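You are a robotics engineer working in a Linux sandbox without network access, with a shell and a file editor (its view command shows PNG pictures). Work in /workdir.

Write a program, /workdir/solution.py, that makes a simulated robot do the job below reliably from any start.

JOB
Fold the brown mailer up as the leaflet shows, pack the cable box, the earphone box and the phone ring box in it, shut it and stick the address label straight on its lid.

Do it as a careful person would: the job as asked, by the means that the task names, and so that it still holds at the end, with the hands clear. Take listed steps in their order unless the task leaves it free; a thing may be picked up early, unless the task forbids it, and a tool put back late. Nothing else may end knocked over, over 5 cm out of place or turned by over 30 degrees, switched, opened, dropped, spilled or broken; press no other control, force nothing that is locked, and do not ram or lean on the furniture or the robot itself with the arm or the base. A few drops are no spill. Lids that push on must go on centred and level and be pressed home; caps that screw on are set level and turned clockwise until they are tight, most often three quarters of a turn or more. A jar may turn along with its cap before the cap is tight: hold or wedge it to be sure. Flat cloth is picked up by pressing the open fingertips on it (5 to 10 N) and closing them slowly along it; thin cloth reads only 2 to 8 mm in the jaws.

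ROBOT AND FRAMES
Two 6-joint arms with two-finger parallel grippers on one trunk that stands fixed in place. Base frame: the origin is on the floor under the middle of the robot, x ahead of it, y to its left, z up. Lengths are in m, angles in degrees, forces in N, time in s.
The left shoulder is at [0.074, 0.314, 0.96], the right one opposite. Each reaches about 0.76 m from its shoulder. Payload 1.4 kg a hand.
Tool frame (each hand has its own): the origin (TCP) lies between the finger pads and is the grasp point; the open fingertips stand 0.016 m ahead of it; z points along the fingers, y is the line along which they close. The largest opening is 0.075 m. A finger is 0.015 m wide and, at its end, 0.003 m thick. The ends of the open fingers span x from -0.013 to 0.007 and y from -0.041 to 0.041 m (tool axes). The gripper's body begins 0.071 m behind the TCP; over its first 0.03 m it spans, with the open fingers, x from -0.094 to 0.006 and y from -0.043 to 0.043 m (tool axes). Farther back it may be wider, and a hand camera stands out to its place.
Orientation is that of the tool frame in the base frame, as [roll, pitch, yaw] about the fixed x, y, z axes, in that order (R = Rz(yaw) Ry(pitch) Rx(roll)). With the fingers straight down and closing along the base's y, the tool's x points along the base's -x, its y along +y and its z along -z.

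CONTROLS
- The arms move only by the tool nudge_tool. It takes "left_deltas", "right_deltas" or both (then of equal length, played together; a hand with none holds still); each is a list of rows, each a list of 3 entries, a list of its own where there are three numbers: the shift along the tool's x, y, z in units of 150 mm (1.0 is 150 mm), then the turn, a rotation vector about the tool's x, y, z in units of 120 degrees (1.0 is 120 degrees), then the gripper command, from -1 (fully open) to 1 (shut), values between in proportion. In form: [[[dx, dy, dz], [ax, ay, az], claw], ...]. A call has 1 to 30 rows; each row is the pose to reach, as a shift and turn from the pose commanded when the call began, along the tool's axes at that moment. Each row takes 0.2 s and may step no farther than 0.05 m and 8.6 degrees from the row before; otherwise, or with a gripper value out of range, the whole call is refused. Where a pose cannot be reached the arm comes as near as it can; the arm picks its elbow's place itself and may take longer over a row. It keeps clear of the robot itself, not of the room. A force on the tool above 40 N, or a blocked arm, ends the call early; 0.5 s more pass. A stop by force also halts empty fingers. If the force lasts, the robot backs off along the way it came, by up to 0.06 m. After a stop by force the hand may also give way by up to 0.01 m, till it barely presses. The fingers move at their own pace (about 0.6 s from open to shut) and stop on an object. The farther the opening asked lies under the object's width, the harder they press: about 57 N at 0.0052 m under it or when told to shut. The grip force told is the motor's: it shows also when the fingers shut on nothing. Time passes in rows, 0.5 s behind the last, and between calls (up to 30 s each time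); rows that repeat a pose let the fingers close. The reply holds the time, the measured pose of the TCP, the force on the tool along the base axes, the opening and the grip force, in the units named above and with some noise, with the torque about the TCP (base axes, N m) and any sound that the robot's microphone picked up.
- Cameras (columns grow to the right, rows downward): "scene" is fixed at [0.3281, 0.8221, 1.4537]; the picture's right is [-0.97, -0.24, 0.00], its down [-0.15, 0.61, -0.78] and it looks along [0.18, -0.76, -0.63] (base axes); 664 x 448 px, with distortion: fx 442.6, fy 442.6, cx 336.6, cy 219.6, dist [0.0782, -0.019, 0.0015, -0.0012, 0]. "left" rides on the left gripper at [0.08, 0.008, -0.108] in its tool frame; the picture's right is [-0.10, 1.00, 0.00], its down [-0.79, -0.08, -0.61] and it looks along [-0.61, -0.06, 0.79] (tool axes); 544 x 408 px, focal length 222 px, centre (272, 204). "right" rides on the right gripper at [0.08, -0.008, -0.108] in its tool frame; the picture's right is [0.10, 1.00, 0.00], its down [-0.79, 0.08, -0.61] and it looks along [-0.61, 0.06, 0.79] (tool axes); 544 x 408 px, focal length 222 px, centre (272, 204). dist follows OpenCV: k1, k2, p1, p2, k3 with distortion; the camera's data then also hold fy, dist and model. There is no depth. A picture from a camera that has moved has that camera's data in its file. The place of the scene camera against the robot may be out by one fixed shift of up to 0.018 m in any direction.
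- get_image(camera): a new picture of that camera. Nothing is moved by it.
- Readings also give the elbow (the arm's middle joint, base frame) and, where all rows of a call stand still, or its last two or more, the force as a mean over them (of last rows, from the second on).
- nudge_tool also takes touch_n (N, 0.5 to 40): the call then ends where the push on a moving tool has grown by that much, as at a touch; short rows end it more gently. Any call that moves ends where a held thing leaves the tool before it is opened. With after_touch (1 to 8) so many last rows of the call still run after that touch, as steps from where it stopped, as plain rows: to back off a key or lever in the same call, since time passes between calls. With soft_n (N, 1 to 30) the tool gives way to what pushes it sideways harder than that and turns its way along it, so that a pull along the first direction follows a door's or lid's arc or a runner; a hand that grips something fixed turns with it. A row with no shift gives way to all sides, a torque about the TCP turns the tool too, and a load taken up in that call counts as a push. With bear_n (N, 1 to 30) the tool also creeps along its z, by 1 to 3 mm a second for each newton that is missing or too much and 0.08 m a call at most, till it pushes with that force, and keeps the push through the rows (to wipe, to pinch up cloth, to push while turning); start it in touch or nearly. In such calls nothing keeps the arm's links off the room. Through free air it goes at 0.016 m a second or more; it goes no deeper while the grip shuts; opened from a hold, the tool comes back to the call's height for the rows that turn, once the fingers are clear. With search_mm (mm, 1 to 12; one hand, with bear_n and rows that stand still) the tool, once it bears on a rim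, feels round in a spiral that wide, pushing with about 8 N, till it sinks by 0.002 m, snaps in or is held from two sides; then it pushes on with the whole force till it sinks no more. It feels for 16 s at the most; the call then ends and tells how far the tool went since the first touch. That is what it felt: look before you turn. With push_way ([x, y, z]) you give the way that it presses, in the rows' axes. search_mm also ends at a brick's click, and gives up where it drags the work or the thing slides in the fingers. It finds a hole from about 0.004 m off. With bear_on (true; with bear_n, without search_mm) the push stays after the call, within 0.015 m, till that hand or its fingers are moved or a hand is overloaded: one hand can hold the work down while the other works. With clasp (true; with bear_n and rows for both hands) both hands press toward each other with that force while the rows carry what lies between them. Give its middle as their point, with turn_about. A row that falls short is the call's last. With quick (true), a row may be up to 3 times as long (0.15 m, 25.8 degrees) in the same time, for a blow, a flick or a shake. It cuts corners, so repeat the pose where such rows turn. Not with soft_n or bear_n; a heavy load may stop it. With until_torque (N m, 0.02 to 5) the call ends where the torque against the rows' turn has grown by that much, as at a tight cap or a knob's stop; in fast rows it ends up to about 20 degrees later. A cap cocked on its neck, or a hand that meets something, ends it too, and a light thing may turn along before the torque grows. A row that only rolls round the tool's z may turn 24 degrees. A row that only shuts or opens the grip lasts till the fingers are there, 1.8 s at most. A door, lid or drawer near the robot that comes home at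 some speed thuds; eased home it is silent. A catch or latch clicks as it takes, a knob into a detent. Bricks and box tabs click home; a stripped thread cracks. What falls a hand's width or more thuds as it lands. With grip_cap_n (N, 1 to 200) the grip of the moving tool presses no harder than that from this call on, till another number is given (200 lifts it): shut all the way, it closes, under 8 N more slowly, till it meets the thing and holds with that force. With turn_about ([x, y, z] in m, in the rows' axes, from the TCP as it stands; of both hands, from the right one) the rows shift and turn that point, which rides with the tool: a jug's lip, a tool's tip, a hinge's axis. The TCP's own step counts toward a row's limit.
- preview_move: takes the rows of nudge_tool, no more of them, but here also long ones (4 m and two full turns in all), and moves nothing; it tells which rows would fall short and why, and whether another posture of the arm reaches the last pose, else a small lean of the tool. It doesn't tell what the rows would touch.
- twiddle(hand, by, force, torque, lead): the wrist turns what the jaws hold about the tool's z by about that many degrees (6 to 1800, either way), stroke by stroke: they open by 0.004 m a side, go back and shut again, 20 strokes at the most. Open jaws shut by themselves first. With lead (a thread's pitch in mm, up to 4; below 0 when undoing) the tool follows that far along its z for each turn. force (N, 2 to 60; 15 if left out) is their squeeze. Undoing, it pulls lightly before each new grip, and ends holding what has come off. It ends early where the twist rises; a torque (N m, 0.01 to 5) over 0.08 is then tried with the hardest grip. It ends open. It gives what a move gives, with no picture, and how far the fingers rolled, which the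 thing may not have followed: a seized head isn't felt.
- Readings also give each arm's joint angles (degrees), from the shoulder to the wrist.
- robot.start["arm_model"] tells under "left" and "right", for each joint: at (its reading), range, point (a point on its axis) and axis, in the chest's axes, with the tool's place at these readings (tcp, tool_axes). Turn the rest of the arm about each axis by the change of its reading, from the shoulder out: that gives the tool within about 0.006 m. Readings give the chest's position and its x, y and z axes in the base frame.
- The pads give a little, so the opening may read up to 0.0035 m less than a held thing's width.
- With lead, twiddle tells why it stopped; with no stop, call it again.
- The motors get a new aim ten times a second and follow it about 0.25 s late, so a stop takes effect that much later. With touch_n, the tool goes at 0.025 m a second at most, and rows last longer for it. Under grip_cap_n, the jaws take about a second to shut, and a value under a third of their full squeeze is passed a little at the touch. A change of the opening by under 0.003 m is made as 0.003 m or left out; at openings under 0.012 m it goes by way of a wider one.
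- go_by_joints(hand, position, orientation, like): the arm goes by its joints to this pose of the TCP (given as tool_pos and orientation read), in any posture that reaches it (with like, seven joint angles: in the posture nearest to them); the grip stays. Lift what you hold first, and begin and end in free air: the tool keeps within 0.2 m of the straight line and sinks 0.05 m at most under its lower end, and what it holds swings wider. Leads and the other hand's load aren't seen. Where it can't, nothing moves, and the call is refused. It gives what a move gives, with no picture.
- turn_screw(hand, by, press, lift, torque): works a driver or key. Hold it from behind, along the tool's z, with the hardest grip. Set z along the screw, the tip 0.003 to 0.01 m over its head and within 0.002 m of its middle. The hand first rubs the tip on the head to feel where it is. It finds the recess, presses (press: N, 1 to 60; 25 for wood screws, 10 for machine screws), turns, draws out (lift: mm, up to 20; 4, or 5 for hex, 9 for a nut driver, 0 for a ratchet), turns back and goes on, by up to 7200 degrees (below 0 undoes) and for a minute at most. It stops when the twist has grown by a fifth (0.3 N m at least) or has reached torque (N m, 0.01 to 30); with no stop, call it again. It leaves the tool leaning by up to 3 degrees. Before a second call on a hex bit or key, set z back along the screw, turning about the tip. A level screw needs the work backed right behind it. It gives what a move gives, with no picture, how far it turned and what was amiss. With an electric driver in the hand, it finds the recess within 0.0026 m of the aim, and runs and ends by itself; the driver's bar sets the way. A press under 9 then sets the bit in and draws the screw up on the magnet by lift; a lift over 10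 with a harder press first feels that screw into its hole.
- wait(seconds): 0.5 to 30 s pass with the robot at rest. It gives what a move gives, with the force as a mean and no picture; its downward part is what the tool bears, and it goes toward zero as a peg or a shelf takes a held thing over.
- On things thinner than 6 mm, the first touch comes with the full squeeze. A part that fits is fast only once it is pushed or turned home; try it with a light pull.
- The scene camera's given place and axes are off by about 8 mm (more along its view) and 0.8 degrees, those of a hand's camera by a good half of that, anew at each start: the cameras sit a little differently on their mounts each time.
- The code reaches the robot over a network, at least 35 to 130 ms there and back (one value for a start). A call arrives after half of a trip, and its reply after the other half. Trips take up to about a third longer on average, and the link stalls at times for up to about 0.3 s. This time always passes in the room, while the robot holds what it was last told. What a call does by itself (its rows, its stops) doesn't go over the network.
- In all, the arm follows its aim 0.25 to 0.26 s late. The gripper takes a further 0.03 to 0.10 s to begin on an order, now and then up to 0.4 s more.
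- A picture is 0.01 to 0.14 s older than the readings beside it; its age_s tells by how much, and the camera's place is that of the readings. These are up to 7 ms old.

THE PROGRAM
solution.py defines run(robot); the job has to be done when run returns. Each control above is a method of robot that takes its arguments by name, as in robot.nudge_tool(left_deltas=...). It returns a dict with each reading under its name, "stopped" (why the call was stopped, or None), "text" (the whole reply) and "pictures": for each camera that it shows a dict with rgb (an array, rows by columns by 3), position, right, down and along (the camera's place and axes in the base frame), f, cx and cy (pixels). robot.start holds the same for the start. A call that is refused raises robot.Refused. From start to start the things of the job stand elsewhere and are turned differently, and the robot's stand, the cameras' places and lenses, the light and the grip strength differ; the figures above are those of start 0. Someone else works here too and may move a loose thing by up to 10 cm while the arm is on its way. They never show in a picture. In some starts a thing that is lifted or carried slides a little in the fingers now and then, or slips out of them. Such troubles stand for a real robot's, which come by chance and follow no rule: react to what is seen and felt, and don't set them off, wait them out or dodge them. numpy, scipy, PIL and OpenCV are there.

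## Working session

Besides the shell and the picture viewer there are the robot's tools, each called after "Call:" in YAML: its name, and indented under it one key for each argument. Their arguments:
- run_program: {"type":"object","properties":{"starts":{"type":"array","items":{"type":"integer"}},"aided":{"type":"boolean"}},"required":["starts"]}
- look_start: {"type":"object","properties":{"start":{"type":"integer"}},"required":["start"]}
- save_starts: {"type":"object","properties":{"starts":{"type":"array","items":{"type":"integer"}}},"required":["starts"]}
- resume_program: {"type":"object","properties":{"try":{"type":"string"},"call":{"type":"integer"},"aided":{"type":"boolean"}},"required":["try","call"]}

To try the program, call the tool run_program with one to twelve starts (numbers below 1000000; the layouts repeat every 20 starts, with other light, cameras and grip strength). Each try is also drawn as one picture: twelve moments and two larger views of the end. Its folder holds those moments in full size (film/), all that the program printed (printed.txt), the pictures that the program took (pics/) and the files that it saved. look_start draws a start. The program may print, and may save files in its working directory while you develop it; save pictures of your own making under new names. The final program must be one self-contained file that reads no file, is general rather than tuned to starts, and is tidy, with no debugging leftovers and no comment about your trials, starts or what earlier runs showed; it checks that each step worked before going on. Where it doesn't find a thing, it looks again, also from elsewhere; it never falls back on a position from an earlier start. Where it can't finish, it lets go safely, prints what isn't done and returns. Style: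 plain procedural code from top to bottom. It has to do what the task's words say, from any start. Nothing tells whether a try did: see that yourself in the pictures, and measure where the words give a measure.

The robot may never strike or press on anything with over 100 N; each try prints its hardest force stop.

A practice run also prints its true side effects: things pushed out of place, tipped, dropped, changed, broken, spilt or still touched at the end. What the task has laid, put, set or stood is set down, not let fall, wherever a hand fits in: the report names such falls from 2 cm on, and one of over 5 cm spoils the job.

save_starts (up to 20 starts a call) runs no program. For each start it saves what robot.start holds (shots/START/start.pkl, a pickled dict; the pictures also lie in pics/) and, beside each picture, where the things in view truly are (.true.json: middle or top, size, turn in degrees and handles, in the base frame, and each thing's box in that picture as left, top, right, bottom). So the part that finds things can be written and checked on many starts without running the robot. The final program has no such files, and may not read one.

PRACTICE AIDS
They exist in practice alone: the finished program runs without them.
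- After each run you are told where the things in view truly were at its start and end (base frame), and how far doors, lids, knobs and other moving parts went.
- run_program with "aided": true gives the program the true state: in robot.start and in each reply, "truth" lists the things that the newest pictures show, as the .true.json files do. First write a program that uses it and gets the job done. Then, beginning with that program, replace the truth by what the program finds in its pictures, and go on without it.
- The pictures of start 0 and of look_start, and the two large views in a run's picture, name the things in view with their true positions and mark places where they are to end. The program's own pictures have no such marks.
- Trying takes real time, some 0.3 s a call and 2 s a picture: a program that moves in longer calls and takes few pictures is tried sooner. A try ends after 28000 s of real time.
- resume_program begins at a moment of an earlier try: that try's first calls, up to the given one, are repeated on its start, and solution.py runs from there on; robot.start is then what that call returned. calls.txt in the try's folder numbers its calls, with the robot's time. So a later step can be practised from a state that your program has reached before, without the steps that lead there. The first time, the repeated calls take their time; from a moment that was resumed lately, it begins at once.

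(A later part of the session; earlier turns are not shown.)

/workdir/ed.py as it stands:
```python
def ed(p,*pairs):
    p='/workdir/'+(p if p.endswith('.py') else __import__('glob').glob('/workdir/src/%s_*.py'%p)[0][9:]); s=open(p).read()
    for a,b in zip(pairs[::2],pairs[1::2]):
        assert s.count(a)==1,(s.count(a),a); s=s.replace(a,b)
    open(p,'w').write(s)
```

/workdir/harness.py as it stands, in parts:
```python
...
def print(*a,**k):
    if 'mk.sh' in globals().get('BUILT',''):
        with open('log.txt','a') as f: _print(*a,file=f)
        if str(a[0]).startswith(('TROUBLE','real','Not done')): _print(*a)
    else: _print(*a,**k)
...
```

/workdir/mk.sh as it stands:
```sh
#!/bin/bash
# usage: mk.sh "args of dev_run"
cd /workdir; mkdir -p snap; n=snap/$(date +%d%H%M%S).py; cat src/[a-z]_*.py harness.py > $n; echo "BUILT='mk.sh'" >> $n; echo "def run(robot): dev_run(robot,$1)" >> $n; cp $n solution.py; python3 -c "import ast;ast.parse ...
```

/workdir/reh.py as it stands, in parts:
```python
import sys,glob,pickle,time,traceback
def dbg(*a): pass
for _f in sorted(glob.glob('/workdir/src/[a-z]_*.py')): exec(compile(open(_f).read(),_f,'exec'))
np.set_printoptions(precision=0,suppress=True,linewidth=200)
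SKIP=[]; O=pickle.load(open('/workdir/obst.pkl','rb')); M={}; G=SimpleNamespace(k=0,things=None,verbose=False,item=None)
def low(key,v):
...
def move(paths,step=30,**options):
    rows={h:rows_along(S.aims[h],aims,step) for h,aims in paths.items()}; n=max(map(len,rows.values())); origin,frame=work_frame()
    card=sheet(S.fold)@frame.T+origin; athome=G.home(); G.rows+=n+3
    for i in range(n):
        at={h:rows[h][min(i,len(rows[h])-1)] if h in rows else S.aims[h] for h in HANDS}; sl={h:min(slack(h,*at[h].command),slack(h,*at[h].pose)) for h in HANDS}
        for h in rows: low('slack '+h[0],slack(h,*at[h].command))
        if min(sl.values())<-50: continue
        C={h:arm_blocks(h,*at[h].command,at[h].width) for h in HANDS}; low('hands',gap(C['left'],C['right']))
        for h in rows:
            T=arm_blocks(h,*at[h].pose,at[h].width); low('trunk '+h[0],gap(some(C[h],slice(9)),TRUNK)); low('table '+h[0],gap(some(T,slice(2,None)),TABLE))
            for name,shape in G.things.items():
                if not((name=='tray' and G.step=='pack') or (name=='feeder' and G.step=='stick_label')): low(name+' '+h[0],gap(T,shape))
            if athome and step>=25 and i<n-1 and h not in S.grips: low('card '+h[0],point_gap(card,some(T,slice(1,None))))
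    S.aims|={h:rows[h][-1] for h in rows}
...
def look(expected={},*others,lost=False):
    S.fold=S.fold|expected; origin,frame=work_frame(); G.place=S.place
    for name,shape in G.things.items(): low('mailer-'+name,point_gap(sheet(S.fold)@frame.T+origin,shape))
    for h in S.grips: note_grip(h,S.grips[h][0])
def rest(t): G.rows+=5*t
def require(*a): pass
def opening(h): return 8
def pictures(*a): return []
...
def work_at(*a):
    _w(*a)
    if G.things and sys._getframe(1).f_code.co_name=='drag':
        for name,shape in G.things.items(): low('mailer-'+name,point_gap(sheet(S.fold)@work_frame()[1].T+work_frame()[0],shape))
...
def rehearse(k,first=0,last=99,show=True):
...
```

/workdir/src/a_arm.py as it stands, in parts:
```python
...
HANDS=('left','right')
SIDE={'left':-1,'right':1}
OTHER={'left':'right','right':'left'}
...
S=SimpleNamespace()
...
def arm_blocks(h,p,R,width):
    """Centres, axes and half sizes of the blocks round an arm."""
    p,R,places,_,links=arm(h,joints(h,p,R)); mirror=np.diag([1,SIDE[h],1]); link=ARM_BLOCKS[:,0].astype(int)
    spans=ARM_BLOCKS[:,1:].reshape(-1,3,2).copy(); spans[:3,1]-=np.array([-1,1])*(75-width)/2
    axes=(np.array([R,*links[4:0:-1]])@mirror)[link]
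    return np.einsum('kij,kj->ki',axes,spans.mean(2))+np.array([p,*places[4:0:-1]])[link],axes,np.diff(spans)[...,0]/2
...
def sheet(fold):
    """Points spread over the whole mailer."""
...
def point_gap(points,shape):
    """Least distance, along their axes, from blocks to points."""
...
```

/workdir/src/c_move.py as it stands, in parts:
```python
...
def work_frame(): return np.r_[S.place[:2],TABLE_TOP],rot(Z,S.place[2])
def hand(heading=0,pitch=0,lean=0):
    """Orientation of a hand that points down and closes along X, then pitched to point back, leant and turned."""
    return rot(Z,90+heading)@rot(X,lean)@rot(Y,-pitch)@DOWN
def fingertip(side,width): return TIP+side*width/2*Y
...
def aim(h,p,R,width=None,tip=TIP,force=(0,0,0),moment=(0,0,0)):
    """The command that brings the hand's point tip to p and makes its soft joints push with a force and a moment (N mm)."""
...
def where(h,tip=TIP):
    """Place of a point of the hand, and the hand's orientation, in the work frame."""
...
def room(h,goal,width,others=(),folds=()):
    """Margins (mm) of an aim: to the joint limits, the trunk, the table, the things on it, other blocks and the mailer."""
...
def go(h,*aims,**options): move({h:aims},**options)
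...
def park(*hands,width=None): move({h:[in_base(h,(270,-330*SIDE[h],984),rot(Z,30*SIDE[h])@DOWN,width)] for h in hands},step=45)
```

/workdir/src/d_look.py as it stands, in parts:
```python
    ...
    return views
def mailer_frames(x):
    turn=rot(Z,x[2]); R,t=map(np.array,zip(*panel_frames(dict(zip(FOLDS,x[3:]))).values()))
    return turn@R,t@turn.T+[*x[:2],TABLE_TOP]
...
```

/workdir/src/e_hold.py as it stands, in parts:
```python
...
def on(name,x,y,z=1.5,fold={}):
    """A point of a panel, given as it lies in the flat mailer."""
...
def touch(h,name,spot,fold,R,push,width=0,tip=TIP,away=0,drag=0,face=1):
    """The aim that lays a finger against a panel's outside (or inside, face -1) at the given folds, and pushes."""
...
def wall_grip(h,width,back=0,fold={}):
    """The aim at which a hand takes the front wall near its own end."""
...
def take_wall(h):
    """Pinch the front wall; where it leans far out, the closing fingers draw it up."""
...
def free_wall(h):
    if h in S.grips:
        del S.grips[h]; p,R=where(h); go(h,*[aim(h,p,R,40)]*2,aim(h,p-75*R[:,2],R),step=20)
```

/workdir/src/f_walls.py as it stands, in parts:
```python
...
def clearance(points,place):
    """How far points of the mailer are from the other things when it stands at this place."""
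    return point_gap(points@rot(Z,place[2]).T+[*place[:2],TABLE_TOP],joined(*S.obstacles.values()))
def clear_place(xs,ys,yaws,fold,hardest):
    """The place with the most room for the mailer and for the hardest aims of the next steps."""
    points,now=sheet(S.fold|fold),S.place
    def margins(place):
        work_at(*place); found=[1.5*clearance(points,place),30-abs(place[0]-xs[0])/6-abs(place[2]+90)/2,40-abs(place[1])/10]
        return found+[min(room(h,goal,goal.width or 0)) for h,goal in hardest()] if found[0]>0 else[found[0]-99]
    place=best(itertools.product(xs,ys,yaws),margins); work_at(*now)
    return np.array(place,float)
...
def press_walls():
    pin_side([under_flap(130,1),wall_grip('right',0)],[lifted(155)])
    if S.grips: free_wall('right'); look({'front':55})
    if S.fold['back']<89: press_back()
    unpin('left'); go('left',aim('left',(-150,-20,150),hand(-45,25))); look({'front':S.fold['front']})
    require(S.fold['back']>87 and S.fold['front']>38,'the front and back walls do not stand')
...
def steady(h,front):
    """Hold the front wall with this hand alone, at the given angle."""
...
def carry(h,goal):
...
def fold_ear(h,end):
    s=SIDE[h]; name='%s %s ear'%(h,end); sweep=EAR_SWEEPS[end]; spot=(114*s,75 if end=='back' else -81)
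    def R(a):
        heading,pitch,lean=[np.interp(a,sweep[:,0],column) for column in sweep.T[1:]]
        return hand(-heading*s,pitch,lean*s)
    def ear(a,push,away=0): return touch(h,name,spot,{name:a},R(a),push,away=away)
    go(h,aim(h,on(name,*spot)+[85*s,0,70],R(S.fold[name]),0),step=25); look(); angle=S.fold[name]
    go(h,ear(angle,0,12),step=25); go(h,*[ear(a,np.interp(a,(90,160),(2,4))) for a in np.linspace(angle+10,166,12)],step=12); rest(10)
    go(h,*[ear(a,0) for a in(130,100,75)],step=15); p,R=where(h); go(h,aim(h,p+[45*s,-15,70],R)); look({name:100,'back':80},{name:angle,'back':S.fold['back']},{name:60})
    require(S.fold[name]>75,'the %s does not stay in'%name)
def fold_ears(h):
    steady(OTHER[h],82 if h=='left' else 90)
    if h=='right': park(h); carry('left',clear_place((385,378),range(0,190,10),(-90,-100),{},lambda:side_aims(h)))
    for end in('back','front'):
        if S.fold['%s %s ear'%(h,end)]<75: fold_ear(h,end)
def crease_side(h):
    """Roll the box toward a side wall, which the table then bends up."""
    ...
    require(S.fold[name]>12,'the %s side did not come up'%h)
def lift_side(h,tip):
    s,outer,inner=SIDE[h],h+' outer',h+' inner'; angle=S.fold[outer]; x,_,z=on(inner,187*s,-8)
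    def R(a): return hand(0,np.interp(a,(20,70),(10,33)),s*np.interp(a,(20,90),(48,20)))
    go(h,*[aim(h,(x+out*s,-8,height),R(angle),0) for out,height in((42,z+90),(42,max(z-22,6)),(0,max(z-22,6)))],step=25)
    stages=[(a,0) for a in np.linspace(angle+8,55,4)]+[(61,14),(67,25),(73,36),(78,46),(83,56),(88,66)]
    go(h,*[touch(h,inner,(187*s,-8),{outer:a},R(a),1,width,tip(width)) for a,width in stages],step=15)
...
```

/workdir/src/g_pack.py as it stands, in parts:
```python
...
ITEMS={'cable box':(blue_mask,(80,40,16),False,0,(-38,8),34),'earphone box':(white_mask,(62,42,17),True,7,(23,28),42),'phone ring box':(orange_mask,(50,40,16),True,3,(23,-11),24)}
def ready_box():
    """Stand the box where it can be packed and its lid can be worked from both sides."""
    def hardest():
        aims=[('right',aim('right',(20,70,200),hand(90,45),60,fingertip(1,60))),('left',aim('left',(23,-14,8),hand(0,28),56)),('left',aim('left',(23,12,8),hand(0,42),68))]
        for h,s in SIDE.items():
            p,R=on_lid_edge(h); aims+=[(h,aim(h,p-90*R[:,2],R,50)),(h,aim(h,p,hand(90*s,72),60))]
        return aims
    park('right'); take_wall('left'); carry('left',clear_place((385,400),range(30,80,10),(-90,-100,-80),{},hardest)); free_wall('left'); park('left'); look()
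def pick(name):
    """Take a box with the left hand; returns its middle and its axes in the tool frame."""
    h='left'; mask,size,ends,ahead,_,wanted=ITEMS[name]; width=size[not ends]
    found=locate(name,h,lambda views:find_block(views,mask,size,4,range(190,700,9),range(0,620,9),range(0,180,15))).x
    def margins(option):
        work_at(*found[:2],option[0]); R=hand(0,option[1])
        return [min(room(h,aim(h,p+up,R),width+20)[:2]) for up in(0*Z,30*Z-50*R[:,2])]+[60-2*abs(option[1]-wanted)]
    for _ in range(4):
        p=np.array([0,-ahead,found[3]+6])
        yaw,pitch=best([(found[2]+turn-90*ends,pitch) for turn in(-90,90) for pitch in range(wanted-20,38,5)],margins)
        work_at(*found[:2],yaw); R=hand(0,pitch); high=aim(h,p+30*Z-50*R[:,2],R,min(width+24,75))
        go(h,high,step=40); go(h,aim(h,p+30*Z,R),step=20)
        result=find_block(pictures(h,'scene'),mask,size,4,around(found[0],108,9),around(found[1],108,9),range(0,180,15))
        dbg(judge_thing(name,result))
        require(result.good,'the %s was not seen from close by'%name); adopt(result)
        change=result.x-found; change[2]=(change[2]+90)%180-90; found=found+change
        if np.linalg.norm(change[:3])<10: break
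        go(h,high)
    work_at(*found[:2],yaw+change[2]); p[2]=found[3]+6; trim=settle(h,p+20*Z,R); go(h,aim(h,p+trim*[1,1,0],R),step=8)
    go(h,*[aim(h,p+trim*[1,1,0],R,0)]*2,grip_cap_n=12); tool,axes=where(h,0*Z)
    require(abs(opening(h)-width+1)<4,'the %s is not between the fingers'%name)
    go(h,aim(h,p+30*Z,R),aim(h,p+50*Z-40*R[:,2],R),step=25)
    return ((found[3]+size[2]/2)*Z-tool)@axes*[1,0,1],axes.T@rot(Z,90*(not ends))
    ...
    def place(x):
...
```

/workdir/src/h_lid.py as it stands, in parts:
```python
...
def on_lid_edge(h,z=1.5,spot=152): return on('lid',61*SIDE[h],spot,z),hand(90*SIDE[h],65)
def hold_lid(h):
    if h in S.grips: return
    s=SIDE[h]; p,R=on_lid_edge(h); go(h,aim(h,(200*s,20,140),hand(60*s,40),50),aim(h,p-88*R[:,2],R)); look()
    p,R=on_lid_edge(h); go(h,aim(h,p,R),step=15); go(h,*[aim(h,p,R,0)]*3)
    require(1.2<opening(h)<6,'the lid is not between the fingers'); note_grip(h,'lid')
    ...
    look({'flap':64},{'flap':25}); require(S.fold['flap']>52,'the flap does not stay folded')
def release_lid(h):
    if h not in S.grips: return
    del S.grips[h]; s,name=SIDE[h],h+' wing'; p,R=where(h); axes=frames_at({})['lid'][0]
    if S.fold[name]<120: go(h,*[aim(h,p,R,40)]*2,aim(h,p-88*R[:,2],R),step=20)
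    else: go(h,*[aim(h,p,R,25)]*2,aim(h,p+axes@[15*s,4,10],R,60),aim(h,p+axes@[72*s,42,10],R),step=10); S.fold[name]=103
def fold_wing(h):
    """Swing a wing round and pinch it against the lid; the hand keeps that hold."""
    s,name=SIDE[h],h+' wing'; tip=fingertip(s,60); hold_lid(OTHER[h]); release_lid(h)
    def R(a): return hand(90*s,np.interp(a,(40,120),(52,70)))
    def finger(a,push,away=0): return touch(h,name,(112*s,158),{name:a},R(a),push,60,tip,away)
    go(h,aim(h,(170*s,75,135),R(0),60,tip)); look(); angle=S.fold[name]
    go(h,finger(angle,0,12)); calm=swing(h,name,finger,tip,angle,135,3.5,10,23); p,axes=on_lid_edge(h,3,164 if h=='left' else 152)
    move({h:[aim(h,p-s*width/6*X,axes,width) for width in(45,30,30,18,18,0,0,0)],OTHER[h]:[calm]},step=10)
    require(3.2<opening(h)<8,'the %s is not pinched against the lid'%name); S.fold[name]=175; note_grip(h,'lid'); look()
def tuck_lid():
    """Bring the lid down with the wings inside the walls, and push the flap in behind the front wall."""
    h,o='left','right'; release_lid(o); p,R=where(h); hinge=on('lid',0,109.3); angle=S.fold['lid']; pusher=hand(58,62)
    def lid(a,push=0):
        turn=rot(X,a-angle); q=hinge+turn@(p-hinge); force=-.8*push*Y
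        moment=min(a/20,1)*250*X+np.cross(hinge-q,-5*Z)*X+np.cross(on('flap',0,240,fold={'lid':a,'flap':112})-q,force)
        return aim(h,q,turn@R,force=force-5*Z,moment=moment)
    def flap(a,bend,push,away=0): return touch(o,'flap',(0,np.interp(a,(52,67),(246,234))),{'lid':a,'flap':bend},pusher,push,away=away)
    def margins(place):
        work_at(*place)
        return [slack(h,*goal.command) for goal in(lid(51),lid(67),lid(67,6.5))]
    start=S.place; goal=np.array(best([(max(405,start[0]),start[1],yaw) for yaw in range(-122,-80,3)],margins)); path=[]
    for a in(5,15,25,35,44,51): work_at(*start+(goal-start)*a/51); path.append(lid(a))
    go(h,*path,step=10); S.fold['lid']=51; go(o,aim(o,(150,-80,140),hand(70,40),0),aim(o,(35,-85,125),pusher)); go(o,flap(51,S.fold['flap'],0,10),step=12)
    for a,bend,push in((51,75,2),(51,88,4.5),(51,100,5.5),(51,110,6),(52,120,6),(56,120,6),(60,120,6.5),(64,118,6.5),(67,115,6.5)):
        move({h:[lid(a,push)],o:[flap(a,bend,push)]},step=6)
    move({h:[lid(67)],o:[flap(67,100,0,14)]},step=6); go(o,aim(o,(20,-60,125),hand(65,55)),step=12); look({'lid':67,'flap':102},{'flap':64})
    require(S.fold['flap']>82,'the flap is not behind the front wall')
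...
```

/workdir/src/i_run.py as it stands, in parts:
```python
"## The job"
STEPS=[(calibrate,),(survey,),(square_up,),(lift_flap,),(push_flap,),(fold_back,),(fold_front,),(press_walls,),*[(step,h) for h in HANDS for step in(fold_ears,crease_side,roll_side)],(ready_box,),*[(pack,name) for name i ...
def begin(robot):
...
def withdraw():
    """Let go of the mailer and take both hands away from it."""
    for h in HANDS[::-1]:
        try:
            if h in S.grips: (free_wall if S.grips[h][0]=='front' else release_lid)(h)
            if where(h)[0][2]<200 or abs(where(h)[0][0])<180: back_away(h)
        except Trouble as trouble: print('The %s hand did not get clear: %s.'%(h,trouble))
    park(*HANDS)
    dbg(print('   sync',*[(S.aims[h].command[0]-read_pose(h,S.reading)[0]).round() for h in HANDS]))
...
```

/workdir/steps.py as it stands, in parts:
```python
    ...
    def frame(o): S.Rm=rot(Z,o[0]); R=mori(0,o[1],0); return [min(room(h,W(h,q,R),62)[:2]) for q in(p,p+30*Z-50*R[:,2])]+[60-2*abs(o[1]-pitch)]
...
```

```bash
cd /workdir; cat > t.py <<'E'
from ed import ed
ed('e',"""        del S.grips[h]; p,R=where(h); go(h,*[aim(h,p,R,40)]*2,aim(h,p-75*R[:,2],R),step=20)""",
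"""        del S.grips[h]; p,R=where(h); go(h,*[aim(h,p,R,40)]*2,aim(h,p-75*R[:,2],R),step=20)
        if not S.grips and not S.locked: S.fold['front']=55; S.stirred.add('front')""")
ed('d',"def mailer_frames(x):","""def mailer_points(): origin,frame=work_frame(); return sheet(S.fold)@frame.T+origin
def mailer_frames(x):""")
ed('f',"""go(h,*[ear(a,np.interp(a,(90,160),(2,4))) for a in np.linspace(angle+10,166,12)],step=12); rest(10)""",
"""angles=[*np.linspace(angle+10,166,12)]+[130,100,80,100,120,135,150,166]*(end=='front')
    go(h,*[ear(a,np.interp(a,(90,160),(2,4))) for a in angles],step=12); rest(10)""",
"""    require(S.fold[name]>75,'the %s does not stay in'%name)
""","",
"""        if S.fold['%s %s ear'%(h,end)]<75: fold_ear(h,end)
""","""        name='%s %s ear'%(h,end)
        for _ in range(2):
            if S.fold[name]<80: fold_ear(h,end)
        require(S.fold[name]>=80,'the %s does not stay in'%name)
""",
'''def clear_place(xs,ys,yaws,fold,hardest):
    """The place with the most room for the mailer and for the hardest aims of the next steps."""
    points,now=sheet(S.fold|fold),S.place
    def margins(place):
        work_at(*place); found=[1.5*clearance(points,place),30-abs(place[0]-xs[0])/6-abs(place[2]+90)/2,40-abs(place[1])/10]
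''','''def clear_place(xs,ys,yaws,fold,hardest,*shunned):
    """The place with the most room for the mailer and for the hardest aims of the next steps."""
    points,now=sheet(S.fold|fold),S.place
    def margins(place):
        work_at(*place); found=[1.5*clearance(points,place),30-abs(place[0]-xs[0])/6-abs(place[2]+90)/2,40-abs(place[1])/10]
        found+=[point_gap(mailer_points(),shape)/2 for shape in shunned]
''',
"if S.grips: free_wall('right'); look({'front':55})","if S.grips: free_wall('right'); look({'front':S.fold['front']})")
s=open('src/f_walls.py').read(); i=s.index('def lift_side(')
s=s[:i]+'''def lift_side(h):
    """Stand a side wall up from below, and turn its inner wall over the ears with the finger that is farther in."""
    s,outer,top,inner=SIDE[h],h+' outer',h+' top',h+' inner'; angle=S.fold[outer]; x,_,z=on(inner,187*s,-8)
    def R(a): return hand(0,np.interp(a,(20,70),(10,33)),s*np.interp(a,(20,90),(48,20)))
    go(h,*[aim(h,(x+out*s,-8,height),R(angle),0) for out,height in((42,z+90),(42,max(z-22,6)),(0,max(z-22,6)))],step=25)
    stages=[(a,0) for a in np.linspace(angle+8,55,4)]+[(61,14),(67,25),(73,36),(78,46),(83,56),(88,66)]
    go(h,*[touch(h,inner,(187*s,-8),{outer:a},R(a),1,width,fingertip(s,width)) for a,width in stages],step=15)
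    go(h,*[touch(h,inner,(187*s,-5),{outer:90,top:.7*a,inner:.3*a},R(90),2.5,66,fingertip(s,66)) for a in(10,25,40,60,80,95)],step=10)
def right_side(h):
    """Stand up a side wall that has sprung open after it was rolled, with the finger that is farther out."""
    s,outer=SIDE[h],h+' outer'; tip=fingertip(-s,66); angle=S.fold[outer]
    def R(a): return hand(0,np.interp(a,(20,70),(10,33)),48*s)
    def wall(a,push): return touch(h,outer,(130*s,-5),{outer:a},R(a),push,66,tip)
    go(h,*[aim(h,(x*s,-5,z),R(angle),66,tip) for x,z in((130,120),(185,90),(165,42))],wall(angle-12,0),step=25)
    go(h,*[wall(a,1.5) for a in np.linspace(angle,90,4)],step=12)
def pinch_side(h):
    """Press the inner wall down and against the outer one; then slide down both with a light pinch, to seat the tabs."""
    s,R=SIDE[h],hand(0,33); down=((55,55,41,4),(62,48,32,5),(63,36,29,5),(62,22,29,4),(62,16,29,3)); p=np.array([85*s,-5,22])
    go(h,*[aim(h,(x*s,-5,z),hand(0,33,s*np.interp(z,(25,52),(0,20))),width,fingertip(s,width),(-s,0,-push)) for x,z,width,push in down for _ in range(2)],step=6)
    go(h,*[aim(h,((90-width/2)*s,-5,z),R,width,force=-push*Z) for width,z,push in((22,17,1),(16,19,0),(0,22,0),(0,22,0)) for _ in range(2)]); S.clicked=False
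    for _ in range(2):
        if 6<opening(h)<13 and not S.clicked:
            go(h,aim(h,where(h)[0],R,14),*[aim(h,p+6*Z,R,14)]*2); go(h,*[aim(h,p+6*Z,R,0)]*3,grip_cap_n=7); go(h,aim(h,p,R,force=-20*Z),step=6)
            dbg(print('   pinch',opening(h),S.reading[h+'_finger_force'],where(h)[0].round()))
    p=where(h)[0]; go(h,aim(h,p,R),*[aim(h,p,R,40)]*2,grip_cap_n=200); go(h,aim(h,(80*s,-15,90),hand(0,28,10*s)))
def roll_side(h):
    """Roll a side wall over the ears until its tabs lock in the base, and press it home."""
    s,outer,top,inner=SIDE[h],h+' outer',h+' top',h+' inner'; locked={outer:90,top:84,inner:95,h+' back ear':90,h+' front ear':90}; steady(OTHER[h],90)
    def stands(): return S.fold[outer]>82 and S.fold[top]+S.fold[inner]>130
    for _ in range(2):
        if not stands():
            (lift_side if S.fold[top]+S.fold[inner]<45 else right_side)(h); pinch_side(h)
            look(locked,{outer:52,top:48,inner:65},{outer:15,top:80,inner:10},{outer:45,top:5,inner:5})
    require(stands(),'the %s side wall did not lock'%h); S.locked|=locked; R=hand(0,25,45*s); go(h,aim(h,(76*s,-10,75),R,0))
    for push in(3,8): go(h,aim(h,(76*s,-10,54),R,force=-push*Z),step=6); rest(1)
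    go(h,aim(h,(90*s,-10,90),R)); look()
'''
open('src/f_walls.py','w').write(s)
s=open('src/g_pack.py').read(); i=s.index('def ready_box('); j=s.index('def pick(')
s=s[:i]+'''def shift_box(goal):
    """Carry the open box to a place by its front wall."""
    if(abs(S.place-goal)>(14,20,6)).any(): park('right'); take_wall('left'); carry('left',goal)
    free_wall('left'); park(*HANDS); look()
def ready_box():
    """Stand the box where it can be packed, far enough from the tray for the hand to work there."""
    def hardest(): return [('left',aim('left',(23,y,8),hand(0,pitch),width)) for y,pitch,width in((-14,28,56),(12,42,68))]+[('left',wall_grip('left',50,back)) for back in(0,75)]
    centres,axes,halves=S.obstacles['tray']
    shift_box(clear_place((385,400),range(-80,80,10),(-90,-100,-110),{},hardest,(centres,axes,halves+[70,70,250])))
'''+s[j:]
open('src/g_pack.py','w').write(s)
ed('g',"width=size[not ends]\n    found=","width=size[not ends]; card=mailer_points()\n    found=",
"""        return [min(room(h,aim(h,p+up,R),width+20)[:2]) for up in(0*Z,30*Z-50*R[:,2])]+[60-2*abs(option[1]-wanted)]""",
"""        aims=[aim(h,p+up,R) for up in(0*Z,30*Z-50*R[:,2],90*Z-50*R[:,2])]
        return [min(*room(h,goal,width+20)[:2],point_gap(card,arm_blocks(h,*goal.pose,width+20))) for goal in aims]+[60-2*abs(option[1]-wanted)]""",
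"aim(h,p+50*Z-40*R[:,2],R),step=25)","aim(h,p+80*Z-40*R[:,2],R),step=25)")
ed('h',"def hold_lid(h):",'''def ready_lid():
    """Stand the box where its lid can be worked from both sides."""
    def hardest():
        aims=[('right',aim('right',(20,70,200),hand(90,45),60,fingertip(1,60)))]
        for h,s in SIDE.items():
            p,R=on_lid_edge(h); aims+=[(h,aim(h,p-90*R[:,2],R,50)),(h,aim(h,p,hand(90*s,72),60))]
        return aims
    shift_box(clear_place((385,400),range(30,80,10),(-90,-100,-80),{},hardest))
def hold_lid(h):''')
ed('i',"(fold_flap,),","(ready_lid,),(fold_flap,),")
ed('reh.py',"card=sheet(S.fold)@frame.T+origin; athome=G.home();","athome=G.home(); card=sheet(S.fold)@frame.T+origin if athome or G.step not in('pack','stick_label') else G.card; athome|=G.step in('pack','stick_label');",
"G.place=S.place\n    for name","G.place=S.place; G.card=sheet(S.fold)@frame.T+origin\n    for name",
"def opening(h): return 8","def opening(h): return 8 if G.step!='pack' else 99")
E
python3 t.py && time python3 reh.py 14-18 0 1 2 3 4 5 6 7 8 9 v > r1.txt & sleep 2; python3 reh.py 14-18 10 11 12 13 14 15 16 17 18 19 v > r2.txt; wait; cat r1.txt r2.txt | cut -c1-200 | grep -v ": $"
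```

```text
Traceback (most recent call last):
  File "/workdir/reh.py", line 64, in <module>
    if k not in 'vw': rehearse(int(k),a,b)
                      ~~~~~~~~^^^^^^^^^^^^
  File "/workdir/reh.py", line 48, in rehearse
    G.k=k; G.rows=0; begin(SimpleNamespace(start=pickle.load(open('/workdir/shots/%d/start.pkl'%k,'rb')))); G.things={}; G.home=lambda:abs(S.place-G.place).max()<1; G.place=np.zeros(3); G.step=''
                     ~~~~~^^^^^^^^^^^^^^^^^^^^^^^^^^^^^^^^^^^^^^^^^^^^^^^^^^^^^^^^^^^^^^^^^^^^^^^^^^^^^^^^
  File "/workdir/src/i_run.py", line 6, in begin
    for h in HANDS: stand_still(h)
                    ~~~~~~~~~~~^^^
  File "/workdir/src/c_move.py", line 39, in stand_still
    pose=read_pose(h,S.reading); S.aims[h]=SimpleNamespace(command=pose,pose=pose,width=S.aims[h].width if h in S.aims else opening(h))
                                                                                                                            ~~~~~~~^^^
  File "/workdir/reh.py", line 31, in opening
    def opening(h): return 8 if G.step!='pack' else 99
                                ^^^^^^
AttributeError: 'types.SimpleNamespace' object has no attribute 'step'

real	0m0.552s
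user	0m0.598s
sys	0m0.075s
Traceback (most recent call last):
  File "/workdir/reh.py", line 64, in <module>
    if k not in 'vw': rehearse(int(k),a,b)
                      ~~~~~~~~^^^^^^^^^^^^
  File "/workdir/reh.py", line 48, in rehearse
    G.k=k; G.rows=0; begin(SimpleNamespace(start=pickle.load(open('/workdir/shots/%d/start.pkl'%k,'rb')))); G.things={}; G.home=lambda:abs(S.place-G.place).max()<1; G.place=np.zeros(3); G.step=''
                     ~~~~~^^^^^^^^^^^^^^^^^^^^^^^^^^^^^^^^^^^^^^^^^^^^^^^^^^^^^^^^^^^^^^^^^^^^^^^^^^^^^^^^
  File "/workdir/src/i_run.py", line 6, in begin
    for h in HANDS: stand_still(h)
                    ~~~~~~~~~~~^^^
  File "/workdir/src/c_move.py", line 39, in stand_still
    pose=read_pose(h,S.reading); S.aims[h]=SimpleNamespace(command=pose,pose=pose,width=S.aims[h].width if h in S.aims else opening(h))
                                                                                                                            ~~~~~~~^^^
  File "/workdir/reh.py", line 31, in opening
    def opening(h): return 8 if G.step!='pack' else 99
                                ^^^^^^
AttributeError: 'types.SimpleNamespace' object has no attribute 'step'
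```

```bash
cd /workdir; sed -i 's/G=SimpleNamespace(k=0,/G=SimpleNamespace(step="",k=0,/' reh.py; cat > rr.sh <<'E'
#!/bin/bash
cd /workdir; export OMP_NUM_THREADS=1 OPENBLAS_NUM_THREADS=1
python3 reh.py $1 0 1 2 3 4 5 6 7 8 9 $2 $3 > r1.txt & python3 reh.py $1 10 11 12 13 14 15 16 17 18 19 $2 $3 > r2.txt; wait; cat r1.txt r2.txt | cut -c1-200 | grep -v "^   .*: $"
E
chmod +x rr.sh; time ./rr.sh 14-18 v
```

```text
   pinch 8 0.2 [-85.  -5.  22.]
   pinch 8 0.2 [-85.  -5.  22.]
   pinch 8 0.0 [85. -5. 22.]
   pinch 8 0.0 [85. -5. 22.]
0 t=530 ready_box [385 -30 -90]: 
   pinch 8 0.0 [-85.  -5.  22.]
   pinch 8 0.0 [-85.  -5.  22.]
   pinch 8 0.0 [85. -5. 22.]
   pinch 8 0.0 [85. -5. 22.]
1 t=528 ready_box [385 -50 -90]: 
   pinch 8 0.2 [-85.  -5.  22.]
   pinch 8 0.2 [-85.  -5.  22.]
   pinch 8 0.0 [85. -5. 22.]
   pinch 8 0.0 [85. -5. 22.]
2 t=524 ready_box [385 -80 -90]: 
   pinch 8 0.0 [-85.  -5.  22.]
   pinch 8 0.0 [-85.  -5.  22.]
   pinch 8 0.1 [85. -5. 22.]
   pinch 8 0.1 [85. -5. 22.]
3 t=525 ready_box [385 -80 -90]: 
   pinch 8 0.0 [-85.  -5.  22.]
   pinch 8 0.0 [-85.  -5.  22.]
   pinch 8 0.1 [85. -5. 22.]
   pinch 8 0.1 [85. -5. 22.]
4 t=520 ready_box [400 -80 -90]: 
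   pinch 8 0.1 [-85.  -5.  22.]
   pinch 8 0.1 [-85.  -5.  22.]
   pinch 8 0.1 [85. -5. 22.]
   pinch 8 0.1 [85. -5. 22.]
5 t=526 ready_box [385 -70 -90]: 
   pinch 8 0.0 [-85.  -5.  22.]
   pinch 8 0.0 [-85.  -5.  22.]
   pinch 8 0.0 [85. -5. 22.]
   pinch 8 0.0 [85. -5. 22.]
6 t=523 ready_box [385   0 -90]: 
   pinch 8 0.1 [-85.  -5.  22.]
   pinch 8 0.1 [-85.  -5.  22.]
   pinch 8 0.1 [85. -5. 22.]
   pinch 8 0.1 [85. -5. 22.]
7 t=523 ready_box [385 -80 -90]: 
   pinch 8 0.1 [-85.  -5.  22.]
   pinch 8 0.1 [-85.  -5.  22.]
   pinch 8 0.1 [85. -5. 22.]
   pinch 8 0.1 [85. -5. 22.]
8 t=523 ready_box [385   0 -90]: 
   pinch 8 0.0 [-85.  -5.  22.]
   pinch 8 0.0 [-85.  -5.  22.]
   pinch 8 0.1 [85. -5. 22.]
   pinch 8 0.1 [85. -5. 22.]
9 t=522 ready_box [ 385  -80 -100]: 
   pinch 8 0.1 [-85.  -5.  22.]
   pinch 8 0.1 [-85.  -5.  22.]
   pinch 8 0.0 [85. -5. 22.]
   pinch 8 0.0 [85. -5. 22.]
10 t=528 ready_box [385   0 -90]: 
   pinch 8 0.1 [-85.  -5.  22.]
   pinch 8 0.1 [-85.  -5.  22.]
   pinch 8 0.0 [85. -5. 22.]
   pinch 8 0.0 [85. -5. 22.]
11 t=524 ready_box [385   0 -90]: 
   pinch 8 0.0 [-85.  -5.  22.]
   pinch 8 0.0 [-85.  -5.  22.]
   pinch 8 0.0 [85. -5. 22.]
   pinch 8 0.0 [85. -5. 22.]
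12 t=523 ready_box [ 385  -80 -100]: 
   pinch 8 0.1 [-85.  -5.  22.]
   pinch 8 0.1 [-85.  -5.  22.]
   pinch 8 0.0 [85. -5. 22.]
   pinch 8 0.0 [85. -5. 22.]
13 t=526 ready_box [385 -80 -90]: 
   pinch 8 0.1 [-85.  -5.  22.]
   pinch 8 0.1 [-85.  -5.  22.]
   pinch 8 0.1 [85. -5. 22.]
   pinch 8 0.1 [85. -5. 22.]
14 t=517 ready_box [385 -30 -90]: 
   pinch 8 0.1 [-85.  -5.  22.]
   pinch 8 0.1 [-85.  -5.  22.]
   pinch 8 0.2 [85. -5. 22.]
   pinch 8 0.2 [85. -5. 22.]
15 t=520 ready_box [ 400  -80 -110]: 
   packea [ 400  -80 -110]: trunk l 4@pick:25
   pinch 8 0.1 [-85.  -5.  22.]
   pinch 8 0.1 [-85.  -5.  22.]
   pinch 8 0.1 [85. -5. 22.]
   pinch 8 0.1 [85. -5. 22.]
16 t=527 ready_box [385 -20 -90]: 
   pinch 8 0.2 [-85.  -5.  22.]
   pinch 8 0.2 [-85.  -5.  22.]
   pinch 8 0.1 [85. -5. 22.]
   pinch 8 0.1 [85. -5. 22.]
17 t=525 ready_box [385 -40 -90]: 
   pinch 8 0.0 [-85.  -5.  22.]
   pinch 8 0.0 [-85.  -5.  22.]
   pinch 8 0.1 [85. -5. 22.]
   pinch 8 0.1 [85. -5. 22.]
18 t=523 ready_box [385 -70 -90]: 
   pinch 8 0.1 [-85.  -5.  22.]
   pinch 8 0.1 [-85.  -5.  22.]
   pinch 8 0.1 [85. -5. 22.]
   pinch 8 0.1 [85. -5. 22.]
19 t=527 ready_box [385 -30 -90]: 
real	2m43.012s
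user	4m57.462s
sys	0m21.007s
```

```bash
cd /workdir; cat > t.py <<'E'
from ed import ed
ed('h',"tip=fingertip(s,60); hold_lid(OTHER[h]); release_lid(h)","tip=fingertip(s,60)\n    (hold_lid if S.fold[OTHER[h]+' wing']<40 or OTHER[h] in S.grips else take_wall)(OTHER[h]); let_go(h)",
"""def release_lid(h):
    if h not in S.grips: return
""","""def let_go(h):
    \"\"\"Release whatever part of the mailer the hand holds.\"\"\"
    if h not in S.grips or S.grips[h][0]=='front': return free_wall(h)
""","h,o='left','right'; release_lid(o);","h,o='left','right'; let_go(o);")
ed('i',"if h in S.grips: (free_wall if S.grips[h][0]=='front' else release_lid)(h)","let_go(h)")
ed('reh.py',"def dbg(*a): pass","def dbg(*a): pass\n_p=print\ndef print(*a,**k):\n    if k: _p(*a,**k)")
E
python3 t.py; cat > t.py <<'E'
import sys; sys.argv=['x']
exec(open('reh.py').read().split("if __name__")[0])
def redo(h):
    S.fold|={h+' outer':52,h+' top':48,h+' inner':65}; right_side(h); pinch_side(h); S.fold|=S.locked
def rewing():
    withdraw(); fold_wing('left')
STEPS.insert(22,(rewing,)); STEPS.insert(14,(redo,'right')); STEPS.insert(11,(redo,'left'))
G.verbose=True
for k in (3,14,15): rehearse(k,10,26)
E
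python3 t.py
```

```text
3 t=772 roll_sidele [ 392 -100 -100]: card l -8@pinch_side:191
   redole [ 392 -100 -100]: card l -14@pinch_side:191
   fold_earsri [385 120 -90]: 
   crease_sideri [385 120 -90]: 
   roll_sideri [385 120 -90]: card r -8@pinch_side:191
   redori [385 120 -90]: card r -14@pinch_side:191
   ready_box [385 -80 -90]: 
   packca [385 -80 -90]: 
   packea [385 -80 -90]: 
   packph [385 -80 -90]: 
   ready_lid [385  30 -90]: 
   fold_flap [385  30 -90]: 
   fold_wingri [385  30 -90]: 
   fold_wingle [385  30 -90]: 
   rewing [385  30 -90]: 
   shut_lid [405  30 -98]: 
   stick_label [405  30 -98]: 
14 t=763 roll_sidele [ 385  -80 -100]: card l -8@pinch_side:191
   redole [ 385  -80 -100]: card l -14@pinch_side:191
   fold_earsri [385 130 -90]: leaflet r 6@fold_ear:152
   crease_sideri [385 130 -90]: 
   roll_sideri [385 130 -90]: card r -8@pinch_side:191
   redori [385 130 -90]: card r -14@pinch_side:191
   ready_box [385 -30 -90]: 
   packca [385 -30 -90]: 
   packea [385 -30 -90]: 
   packph [385 -30 -90]: 
   ready_lid [385  30 -90]: 
   fold_flap [385  30 -90]: 
   fold_wingri [385  30 -90]: 
   fold_wingle [385  30 -90]: 
   rewing [385  30 -90]: 
   shut_lid [405  30 -98]: 
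   stick_label [405  30 -98]: trunk r -0@stick_label:103
15 t=765 roll_sidele [ 385 -120 -100]: card l -8@pinch_side:191, tray l 4@lift_side:176
   redole [ 385 -120 -100]: card l -14@pinch_side:191
   fold_earsri [385  40 -90]: mailer-tray 2@carry:144
   crease_sideri [385  40 -90]: mailer-tray 2@crease_side:170
   roll_sideri [385  40 -90]: card r -8@pinch_side:191, trunk r 10@pinch_side:194, mailer-tray 2@roll_side:204
   redori [385  40 -90]: trunk r 10@pinch_side:194, card r -14@pinch_side:191
   ready_box [ 400  -80 -110]: 
   packca [ 400  -80 -110]: 
   packea [ 400  -80 -110]: trunk l 4@pick:25
   packph [ 400  -80 -110]: 
   ready_lid [385  30 -90]: 
   fold_flap [385  30 -90]: 
   fold_wingri [385  30 -90]: 
   fold_wingle [385  30 -90]: 
   rewing [385  30 -90]: 
   shut_lid [405  30 -98]: 
   stick_label [405  30 -98]: trunk r 3@take_label:94
```

```bash
cd /workdir; ./mk.sh 99,True
```

```text
(no output)
```

Call:
run_program:
  starts: [1,2,4,6,9,10,12,14,15,18]
  aided: true

```text
start 1: the program ran to its end; ended at 662 s after 576 calls; force stops 0; side effects: none; picture: runs/092_start1/film.png
truly, at the start (base frame, m): brown mailer middle [0.418, 0.043, 0.751], turned -58.0 degrees; cable box middle [0.438, 0.452, 0.762], turned -22.0 degrees; brown mailer inside top [0.422, 0.045, 0.753], turned -58.0 degrees; earphone box middle [0.406, 0.381, 0.762], turned -30.0 degrees; phone ring box middle [0.373, 0.31, 0.762], turned -19.0 degrees; address label middle [0.454, -0.355, 0.825], turned -88.0 degrees; brown mailer left inner wall middle [0.323, 0.197, 0.751], turned to -0.0 degrees (shut 90.0, open 0.0); label feeder middle [0.498, -0.354, 0.787], turned -88.0 degrees; brown mailer left wall top middle [0.339,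 0.17, 0.751], turned to -0.0 degrees (shut 90.0, open 0.0); picking tray middle [0.406, 0.381, 0.757], turned -25.0 degrees; brown mailer left outer wall middle [0.356, 0.143, 0.751], turned to -0.0 degrees (shut 90.0, open 0.0); brown mailer left back ear middle [0.429, 0.176, 0.751], turned to 0.0 degrees (shut 90.0, open 0.0); brown mailer left front ear middle [0.294, 0.092, 0.751], turned to -0.0 degrees (shut 90.0, open 0.0); brown mailer left lid wing middle [0.502, 0.21, 0.751], turned to 0.0 degrees (shut 90.0, open 0.0); brown mailer back wall middle [0.487, 0.085, 0.751], turned to -0.0 degrees (shut 90.0, open 0.0); brown mailer right front ear middle [0.408, -0.09, 0.751], turned to -0.0 degrees (shut 90.0, open 0.0)
truly, at the end (base frame, m): brown mailer middle [0.381, -0.053, 0.751], turned -89.0 degrees; cable box middle [0.383, -0.014, 0.761], turned 2.0 degrees; brown mailer inside top [0.385, -0.053, 0.753], turned -89.0 degrees; earphone box middle [0.406, 0.384, 0.762], turned -30.0 degrees; phone ring box middle [0.373, 0.313, 0.762], turned -19.0 degrees; address label middle [0.454, -0.355, 0.825], turned -88.0 degrees; brown mailer left lid wing middle [0.43, 0.047, 0.86], turned to 1.0 degrees (shut 90.0, open 0.0); brown mailer left wall top middle [0.379, 0.032, 0.81], turned to 83.2 degrees (shut 90.0, open 0.0); brown mailer tuck flap middle [0.434, -0.051, 0.935], turned to 0.8 degrees (shut 90.0, open 0.0); brown mailer left outer wall middle [0.378, 0.036, 0.781], turned to 89.6 degrees (shut 90.0, open 0.0); brown mailer left inner wall middle [0.379, 0.029, 0.782], turned to 96.1 degrees (shut 90.0, open 0.0); brown mailer lid middle [0.433, -0.051, 0.859], turned to -1.0 degrees (shut 90.0, open 0.0); brown mailer right wall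 top middle [0.384, -0.176, 0.801], turned to 51.8 degrees (shut 90.0, open 0.0); brown mailer right lid wing middle [0.436, -0.15, 0.86], turned to -1.4 degrees (shut 90.0, open 0.0); brown mailer front wall middle [0.329, -0.054, 0.78], turned to 90.1 degrees (shut 90.0, open 0.0); brown mailer right inner wall middle [0.383, -0.148, 0.809], turned to 64.6 degrees (shut 90.0, open 0.0)
truly, parts that move: brown mailer left inner wall turns from 90 (shut) to 0 (open) degrees: -0 at the start, -0 to 112.1 on the way, 96.1 at the end; brown mailer left wall top turns from 90 (shut) to 0 (open) degrees: -0 at the start, -0.2 to 89 on the way, 83.2 at the end; brown mailer left outer wall turns from 90 (shut) to 0 (open) degrees: -0 at the start, -5 to 90.5 on the way, 89.6 at the end; brown mailer left back ear turns from 90 (shut) to 0 (open) degrees: 0 at the start, -44.2 to 172 on the way, 89.4 at the end; brown mailer left front ear turns from 90 (shut) to 0 (open) degrees: -0 at the start, -0 to 172 on the way, 89.4 at the end; brown mailer left lid wing turns from 90 (shut) to 0 (open) degrees: 0 at the start, 0 to 1.1 on the way, 1 at the end; brown mailer back wall turns from 90 (shut) to 0 (open) degrees: -0 at the start, -0 to 162.1 on the way, 89.9 at the end; brown mailer right front ear turns from 90 (shut) to 0 (open) degrees: -0 at the start, -1.5 to 170.5 on the way, 89.5 at the end
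TROUBLE 15 pack did not work ['attempt']
real 1641 s, began 11:27:10

start 2: the program ran to its end; ended at 691 s after 614 calls; force stops 0; side effects: none; picture: runs/092_start2/film.png
truly, at the start (base frame, m): brown mailer middle [0.359, 0.029, 0.751], turned -118.0 degrees; cable box middle [0.357, 0.289, 0.762], turned 142.0 degrees; brown mailer inside top [0.362, 0.027, 0.753], turned -118.0 degrees; earphone box middle [0.408, 0.349, 0.762], turned 134.0 degrees; phone ring box middle [0.459, 0.408, 0.762], turned 145.0 degrees; address label middle [0.461, -0.365, 0.825], turned -90.0 degrees; label feeder middle [0.505, -0.365, 0.787], turned -90.0 degrees; brown mailer right inner wall middle [0.275, -0.132, 0.751], turned to -0.0 degrees (shut 90.0, open 0.0); right drawer of the table middle [0.448, -0.34, 0.655], slid to 0.0 (shut 0.0, open 0.31); brown mailer right wall top middle [0.289, -0.104, 0.751], turned to -0.0 degrees (shut 90.0, open 0.0); picking tray middle [0.408, 0.349, 0.757], turned 139.0 degrees; brown mailer right back ear middle [0.379, -0.103, 0.751], turned to 0.0 degrees (shut 90.0, open 0.0); brown mailer right lid wing middle [0.455, -0.132, 0.751], turned to 0.0 degrees (shut 90.0, open 0.0); brown mailer right outer wall middle [0.304, -0.075, 0.751], turned to -0.0 degrees (shut 90.0, open 0.0); brown mailer right front ear middle [0.239, -0.029, 0.751], turned to -0.0 degrees (shut 90.0, open 0.0)
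truly, at the end (base frame, m): brown mailer middle [0.401, 0.119, 0.751], turned -95.0 degrees; cable box middle [0.333, 0.315, 0.762], turned 134.0 degrees; brown mailer inside top [0.405, 0.119, 0.753], turned -95.0 degrees; earphone box middle [0.392, 0.366, 0.762], turned 125.0 degrees; phone ring box middle [0.451, 0.416, 0.762], turned 136.0 degrees; address label middle [0.461, -0.365, 0.825], turned -90.0 degrees; brown mailer left inner wall middle [0.409, 0.221, 0.811], turned to 65.7 degrees (shut 90.0, open 0.0); brown mailer left wall top middle [0.412, 0.247, 0.797], turned to 45.5 degrees (shut 90.0, open 0.0); brown mailer left front ear middle [0.359, 0.202, 0.787], turned to 103.0 degrees (shut 90.0, open 0.0); brown mailer left lid wing middle [0.474, 0.211, 0.859], turned to 0.0 degrees (shut 90.0, open 0.0); picking tray middle [0.392, 0.366, 0.757], turned 130.0 degrees; brown mailer left outer wall middle [0.41, 0.227, 0.772], turned to 45.8 degrees (shut 90.0, open 0.0); brown mailer tuck flap middle [0.476, 0.113, 0.933], turned to 0.9 degrees (shut 90.0, open 0.0); brown mailer left back ear middle [0.441, 0.196, 0.782], turned to 103.0 degrees (shut 90.0, open 0.0); brown mailer front wall middle [0.334, 0.124, 0.775], turned to 55.9 degrees (shut 90.0, open 0.0); label feeder middle [0.505, -0.365, 0.787], turned -90.0 degrees
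truly, parts that move: brown mailer right inner wall turns from 90 (shut) to 0 (open) degrees: -0 at the start, -0 to 122.8 on the way, 73 at the end; right drawer of the table slides from 0 (shut) to 310 (open) mm: 0 at the start, 0 to 0 on the way, 0 at the end; brown mailer right wall top turns from 90 (shut) to 0 (open) degrees: -0 at the start, -0.1 to 68.7 on the way, 28.3 at the end; brown mailer right back ear turns from 90 (shut) to 0 (open) degrees: 0 at the start, -76.6 to 150 on the way, 88 at the end; brown mailer right lid wing turns from 90 (shut) to 0 (open) degrees: 0 at the start, 0 to 0 on the way, 0 at the end; brown mailer right outer wall turns from 90 (shut) to 0 (open) degrees: -0 at the start, -0 to 90.5 on the way, 51.8 at the end; brown mailer right front ear turns from 90 (shut) to 0 (open) degrees: -0 at the start, -0 to 172 on the way, 89.8 at the end; brown mailer left front ear turns from 90 (shut) to 0 (open) degrees: -0 at the start, -0 to 172 on the way, 103 at the end
TROUBLE 13 roll_side did not work ['attempt']
real 1837 s, began 11:26:23

start 4: the program ran to its end; ended at 842 s after 889 calls; force stops 0; side effects: none; picture: runs/092_start4/film.png
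truly, at the start (base frame, m): brown mailer middle [0.274, -0.079, 0.751], turned -81.0 degrees; cable box middle [0.29, 0.231, 0.762], turned 160.0 degrees; brown mailer inside top [0.278, -0.079, 0.753], turned -81.0 degrees; earphone box middle [0.321, 0.303, 0.762], turned 152.0 degrees; phone ring box middle [0.352, 0.375, 0.762], turned 163.0 degrees; address label middle [0.361, -0.415, 0.825], turned -90.0 degrees; brown mailer back wall middle [0.354, -0.067, 0.751], turned to -0.0 degrees (shut 90.0, open 0.0); brown mailer front wall middle [0.195, -0.092, 0.751], turned to 0.0 degrees (shut 90.0, open 0.0); brown mailer left outer wall middle [0.255, 0.037, 0.751], turned to -0.0 degrees (shut 90.0, open 0.0); brown mailer left back ear middle [0.335, 0.039, 0.751], turned to 0.0 degrees (shut 90.0, open 0.0); brown mailer left front ear middle [0.179, 0.014, 0.751], turned to -0.0 degrees (shut 90.0, open 0.0); picking tray middle [0.321, 0.303, 0.757], turned 157.0 degrees; brown mailer left wall top middle [0.25, 0.069, 0.751], turned to -0.0 degrees (shut 90.0, open 0.0); brown mailer left inner wall middle [0.245, 0.1, 0.751], turned to -0.0 degrees (shut 90.0, open 0.0); brown mailer right outer wall middle [0.292, -0.195, 0.751], turned to -0.0 degrees (shut 90.0, open 0.0); brown mailer right back ear middle [0.369, -0.173, 0.751], turned to 0.0 degrees (shut 90.0, open 0.0)
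truly, at the end (base frame, m): address label middle [0.401, 0.037, 0.809], turned -88.0 degrees; picking tray middle [0.32, 0.312, 0.757], turned 157.0 degrees; label feeder middle [0.405, -0.415, 0.787], turned -90.0 degrees; brown mailer left wall top middle [0.407, 0.135, 0.81], turned to 82.7 degrees (shut 90.0, open 0.0); brown mailer left outer wall middle [0.408, 0.138, 0.781], turned to 89.6 degrees (shut 90.0, open 0.0); brown mailer left inner wall middle [0.407, 0.131, 0.782], turned to 96.5 degrees (shut 90.0, open 0.0); brown mailer left lid wing middle [0.408, 0.122, 0.787], turned to 103.3 degrees (shut 90.0, open 0.0); brown mailer right wall top middle [0.395, -0.035, 0.809], turned to 91.0 degrees (shut 90.0, open 0.0); brown mailer front wall middle [0.349, 0.054, 0.78], turned to 89.3 degrees (shut 90.0, open 0.0); brown mailer lid middle [0.401, 0.05, 0.807], turned to 91.5 degrees (shut 90.0, open 0.0); brown mailer right outer wall middle [0.394, -0.038, 0.781], turned to 89.5 degrees (shut 90.0, open 0.0); brown mailer right inner wall middle [0.395, -0.031, 0.781], turned to 88.3 degrees (shut 90.0, open 0.0); brown mailer back wall middle [0.452, 0.046, 0.781], turned to 91.2 degrees (shut 90.0, open 0.0)
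truly, parts that move: brown mailer back wall turns from 90 (shut) to 0 (open) degrees: -0 at the start, -0 to 162 on the way, 91.2 at the end; brown mailer front wall turns from 90 (shut) to 0 (open) degrees: 0 at the start, -1.5 to 98 on the way, 89.3 at the end; brown mailer left outer wall turns from 90 (shut) to 0 (open) degrees: -0 at the start, -2.6 to 90.8 on the way, 89.6 at the end; brown mailer left back ear turns from 90 (shut) to 0 (open) degrees: 0 at the start, -77 to 172 on the way, 89.5 at the end; brown mailer left front ear turns from 90 (shut) to 0 (open) degrees: -0 at the start, -0 to 172 on the way, 89.4 at the end; brown mailer left wall top turns from 90 (shut) to 0 (open) degrees: -0 at the start, -0.2 to 90.1 on the way, 82.7 at the end; brown mailer left inner wall turns from 90 (shut) to 0 (open) degrees: -0 at the start, -0 to 112.2 on the way, 96.5 at the end; brown mailer right outer wall turns from 90 (shut) to 0 (open) degrees: -0 at the start, -0 to 90.3 on the way, 89.5 at the end
real 2072 s, began 11:27:01

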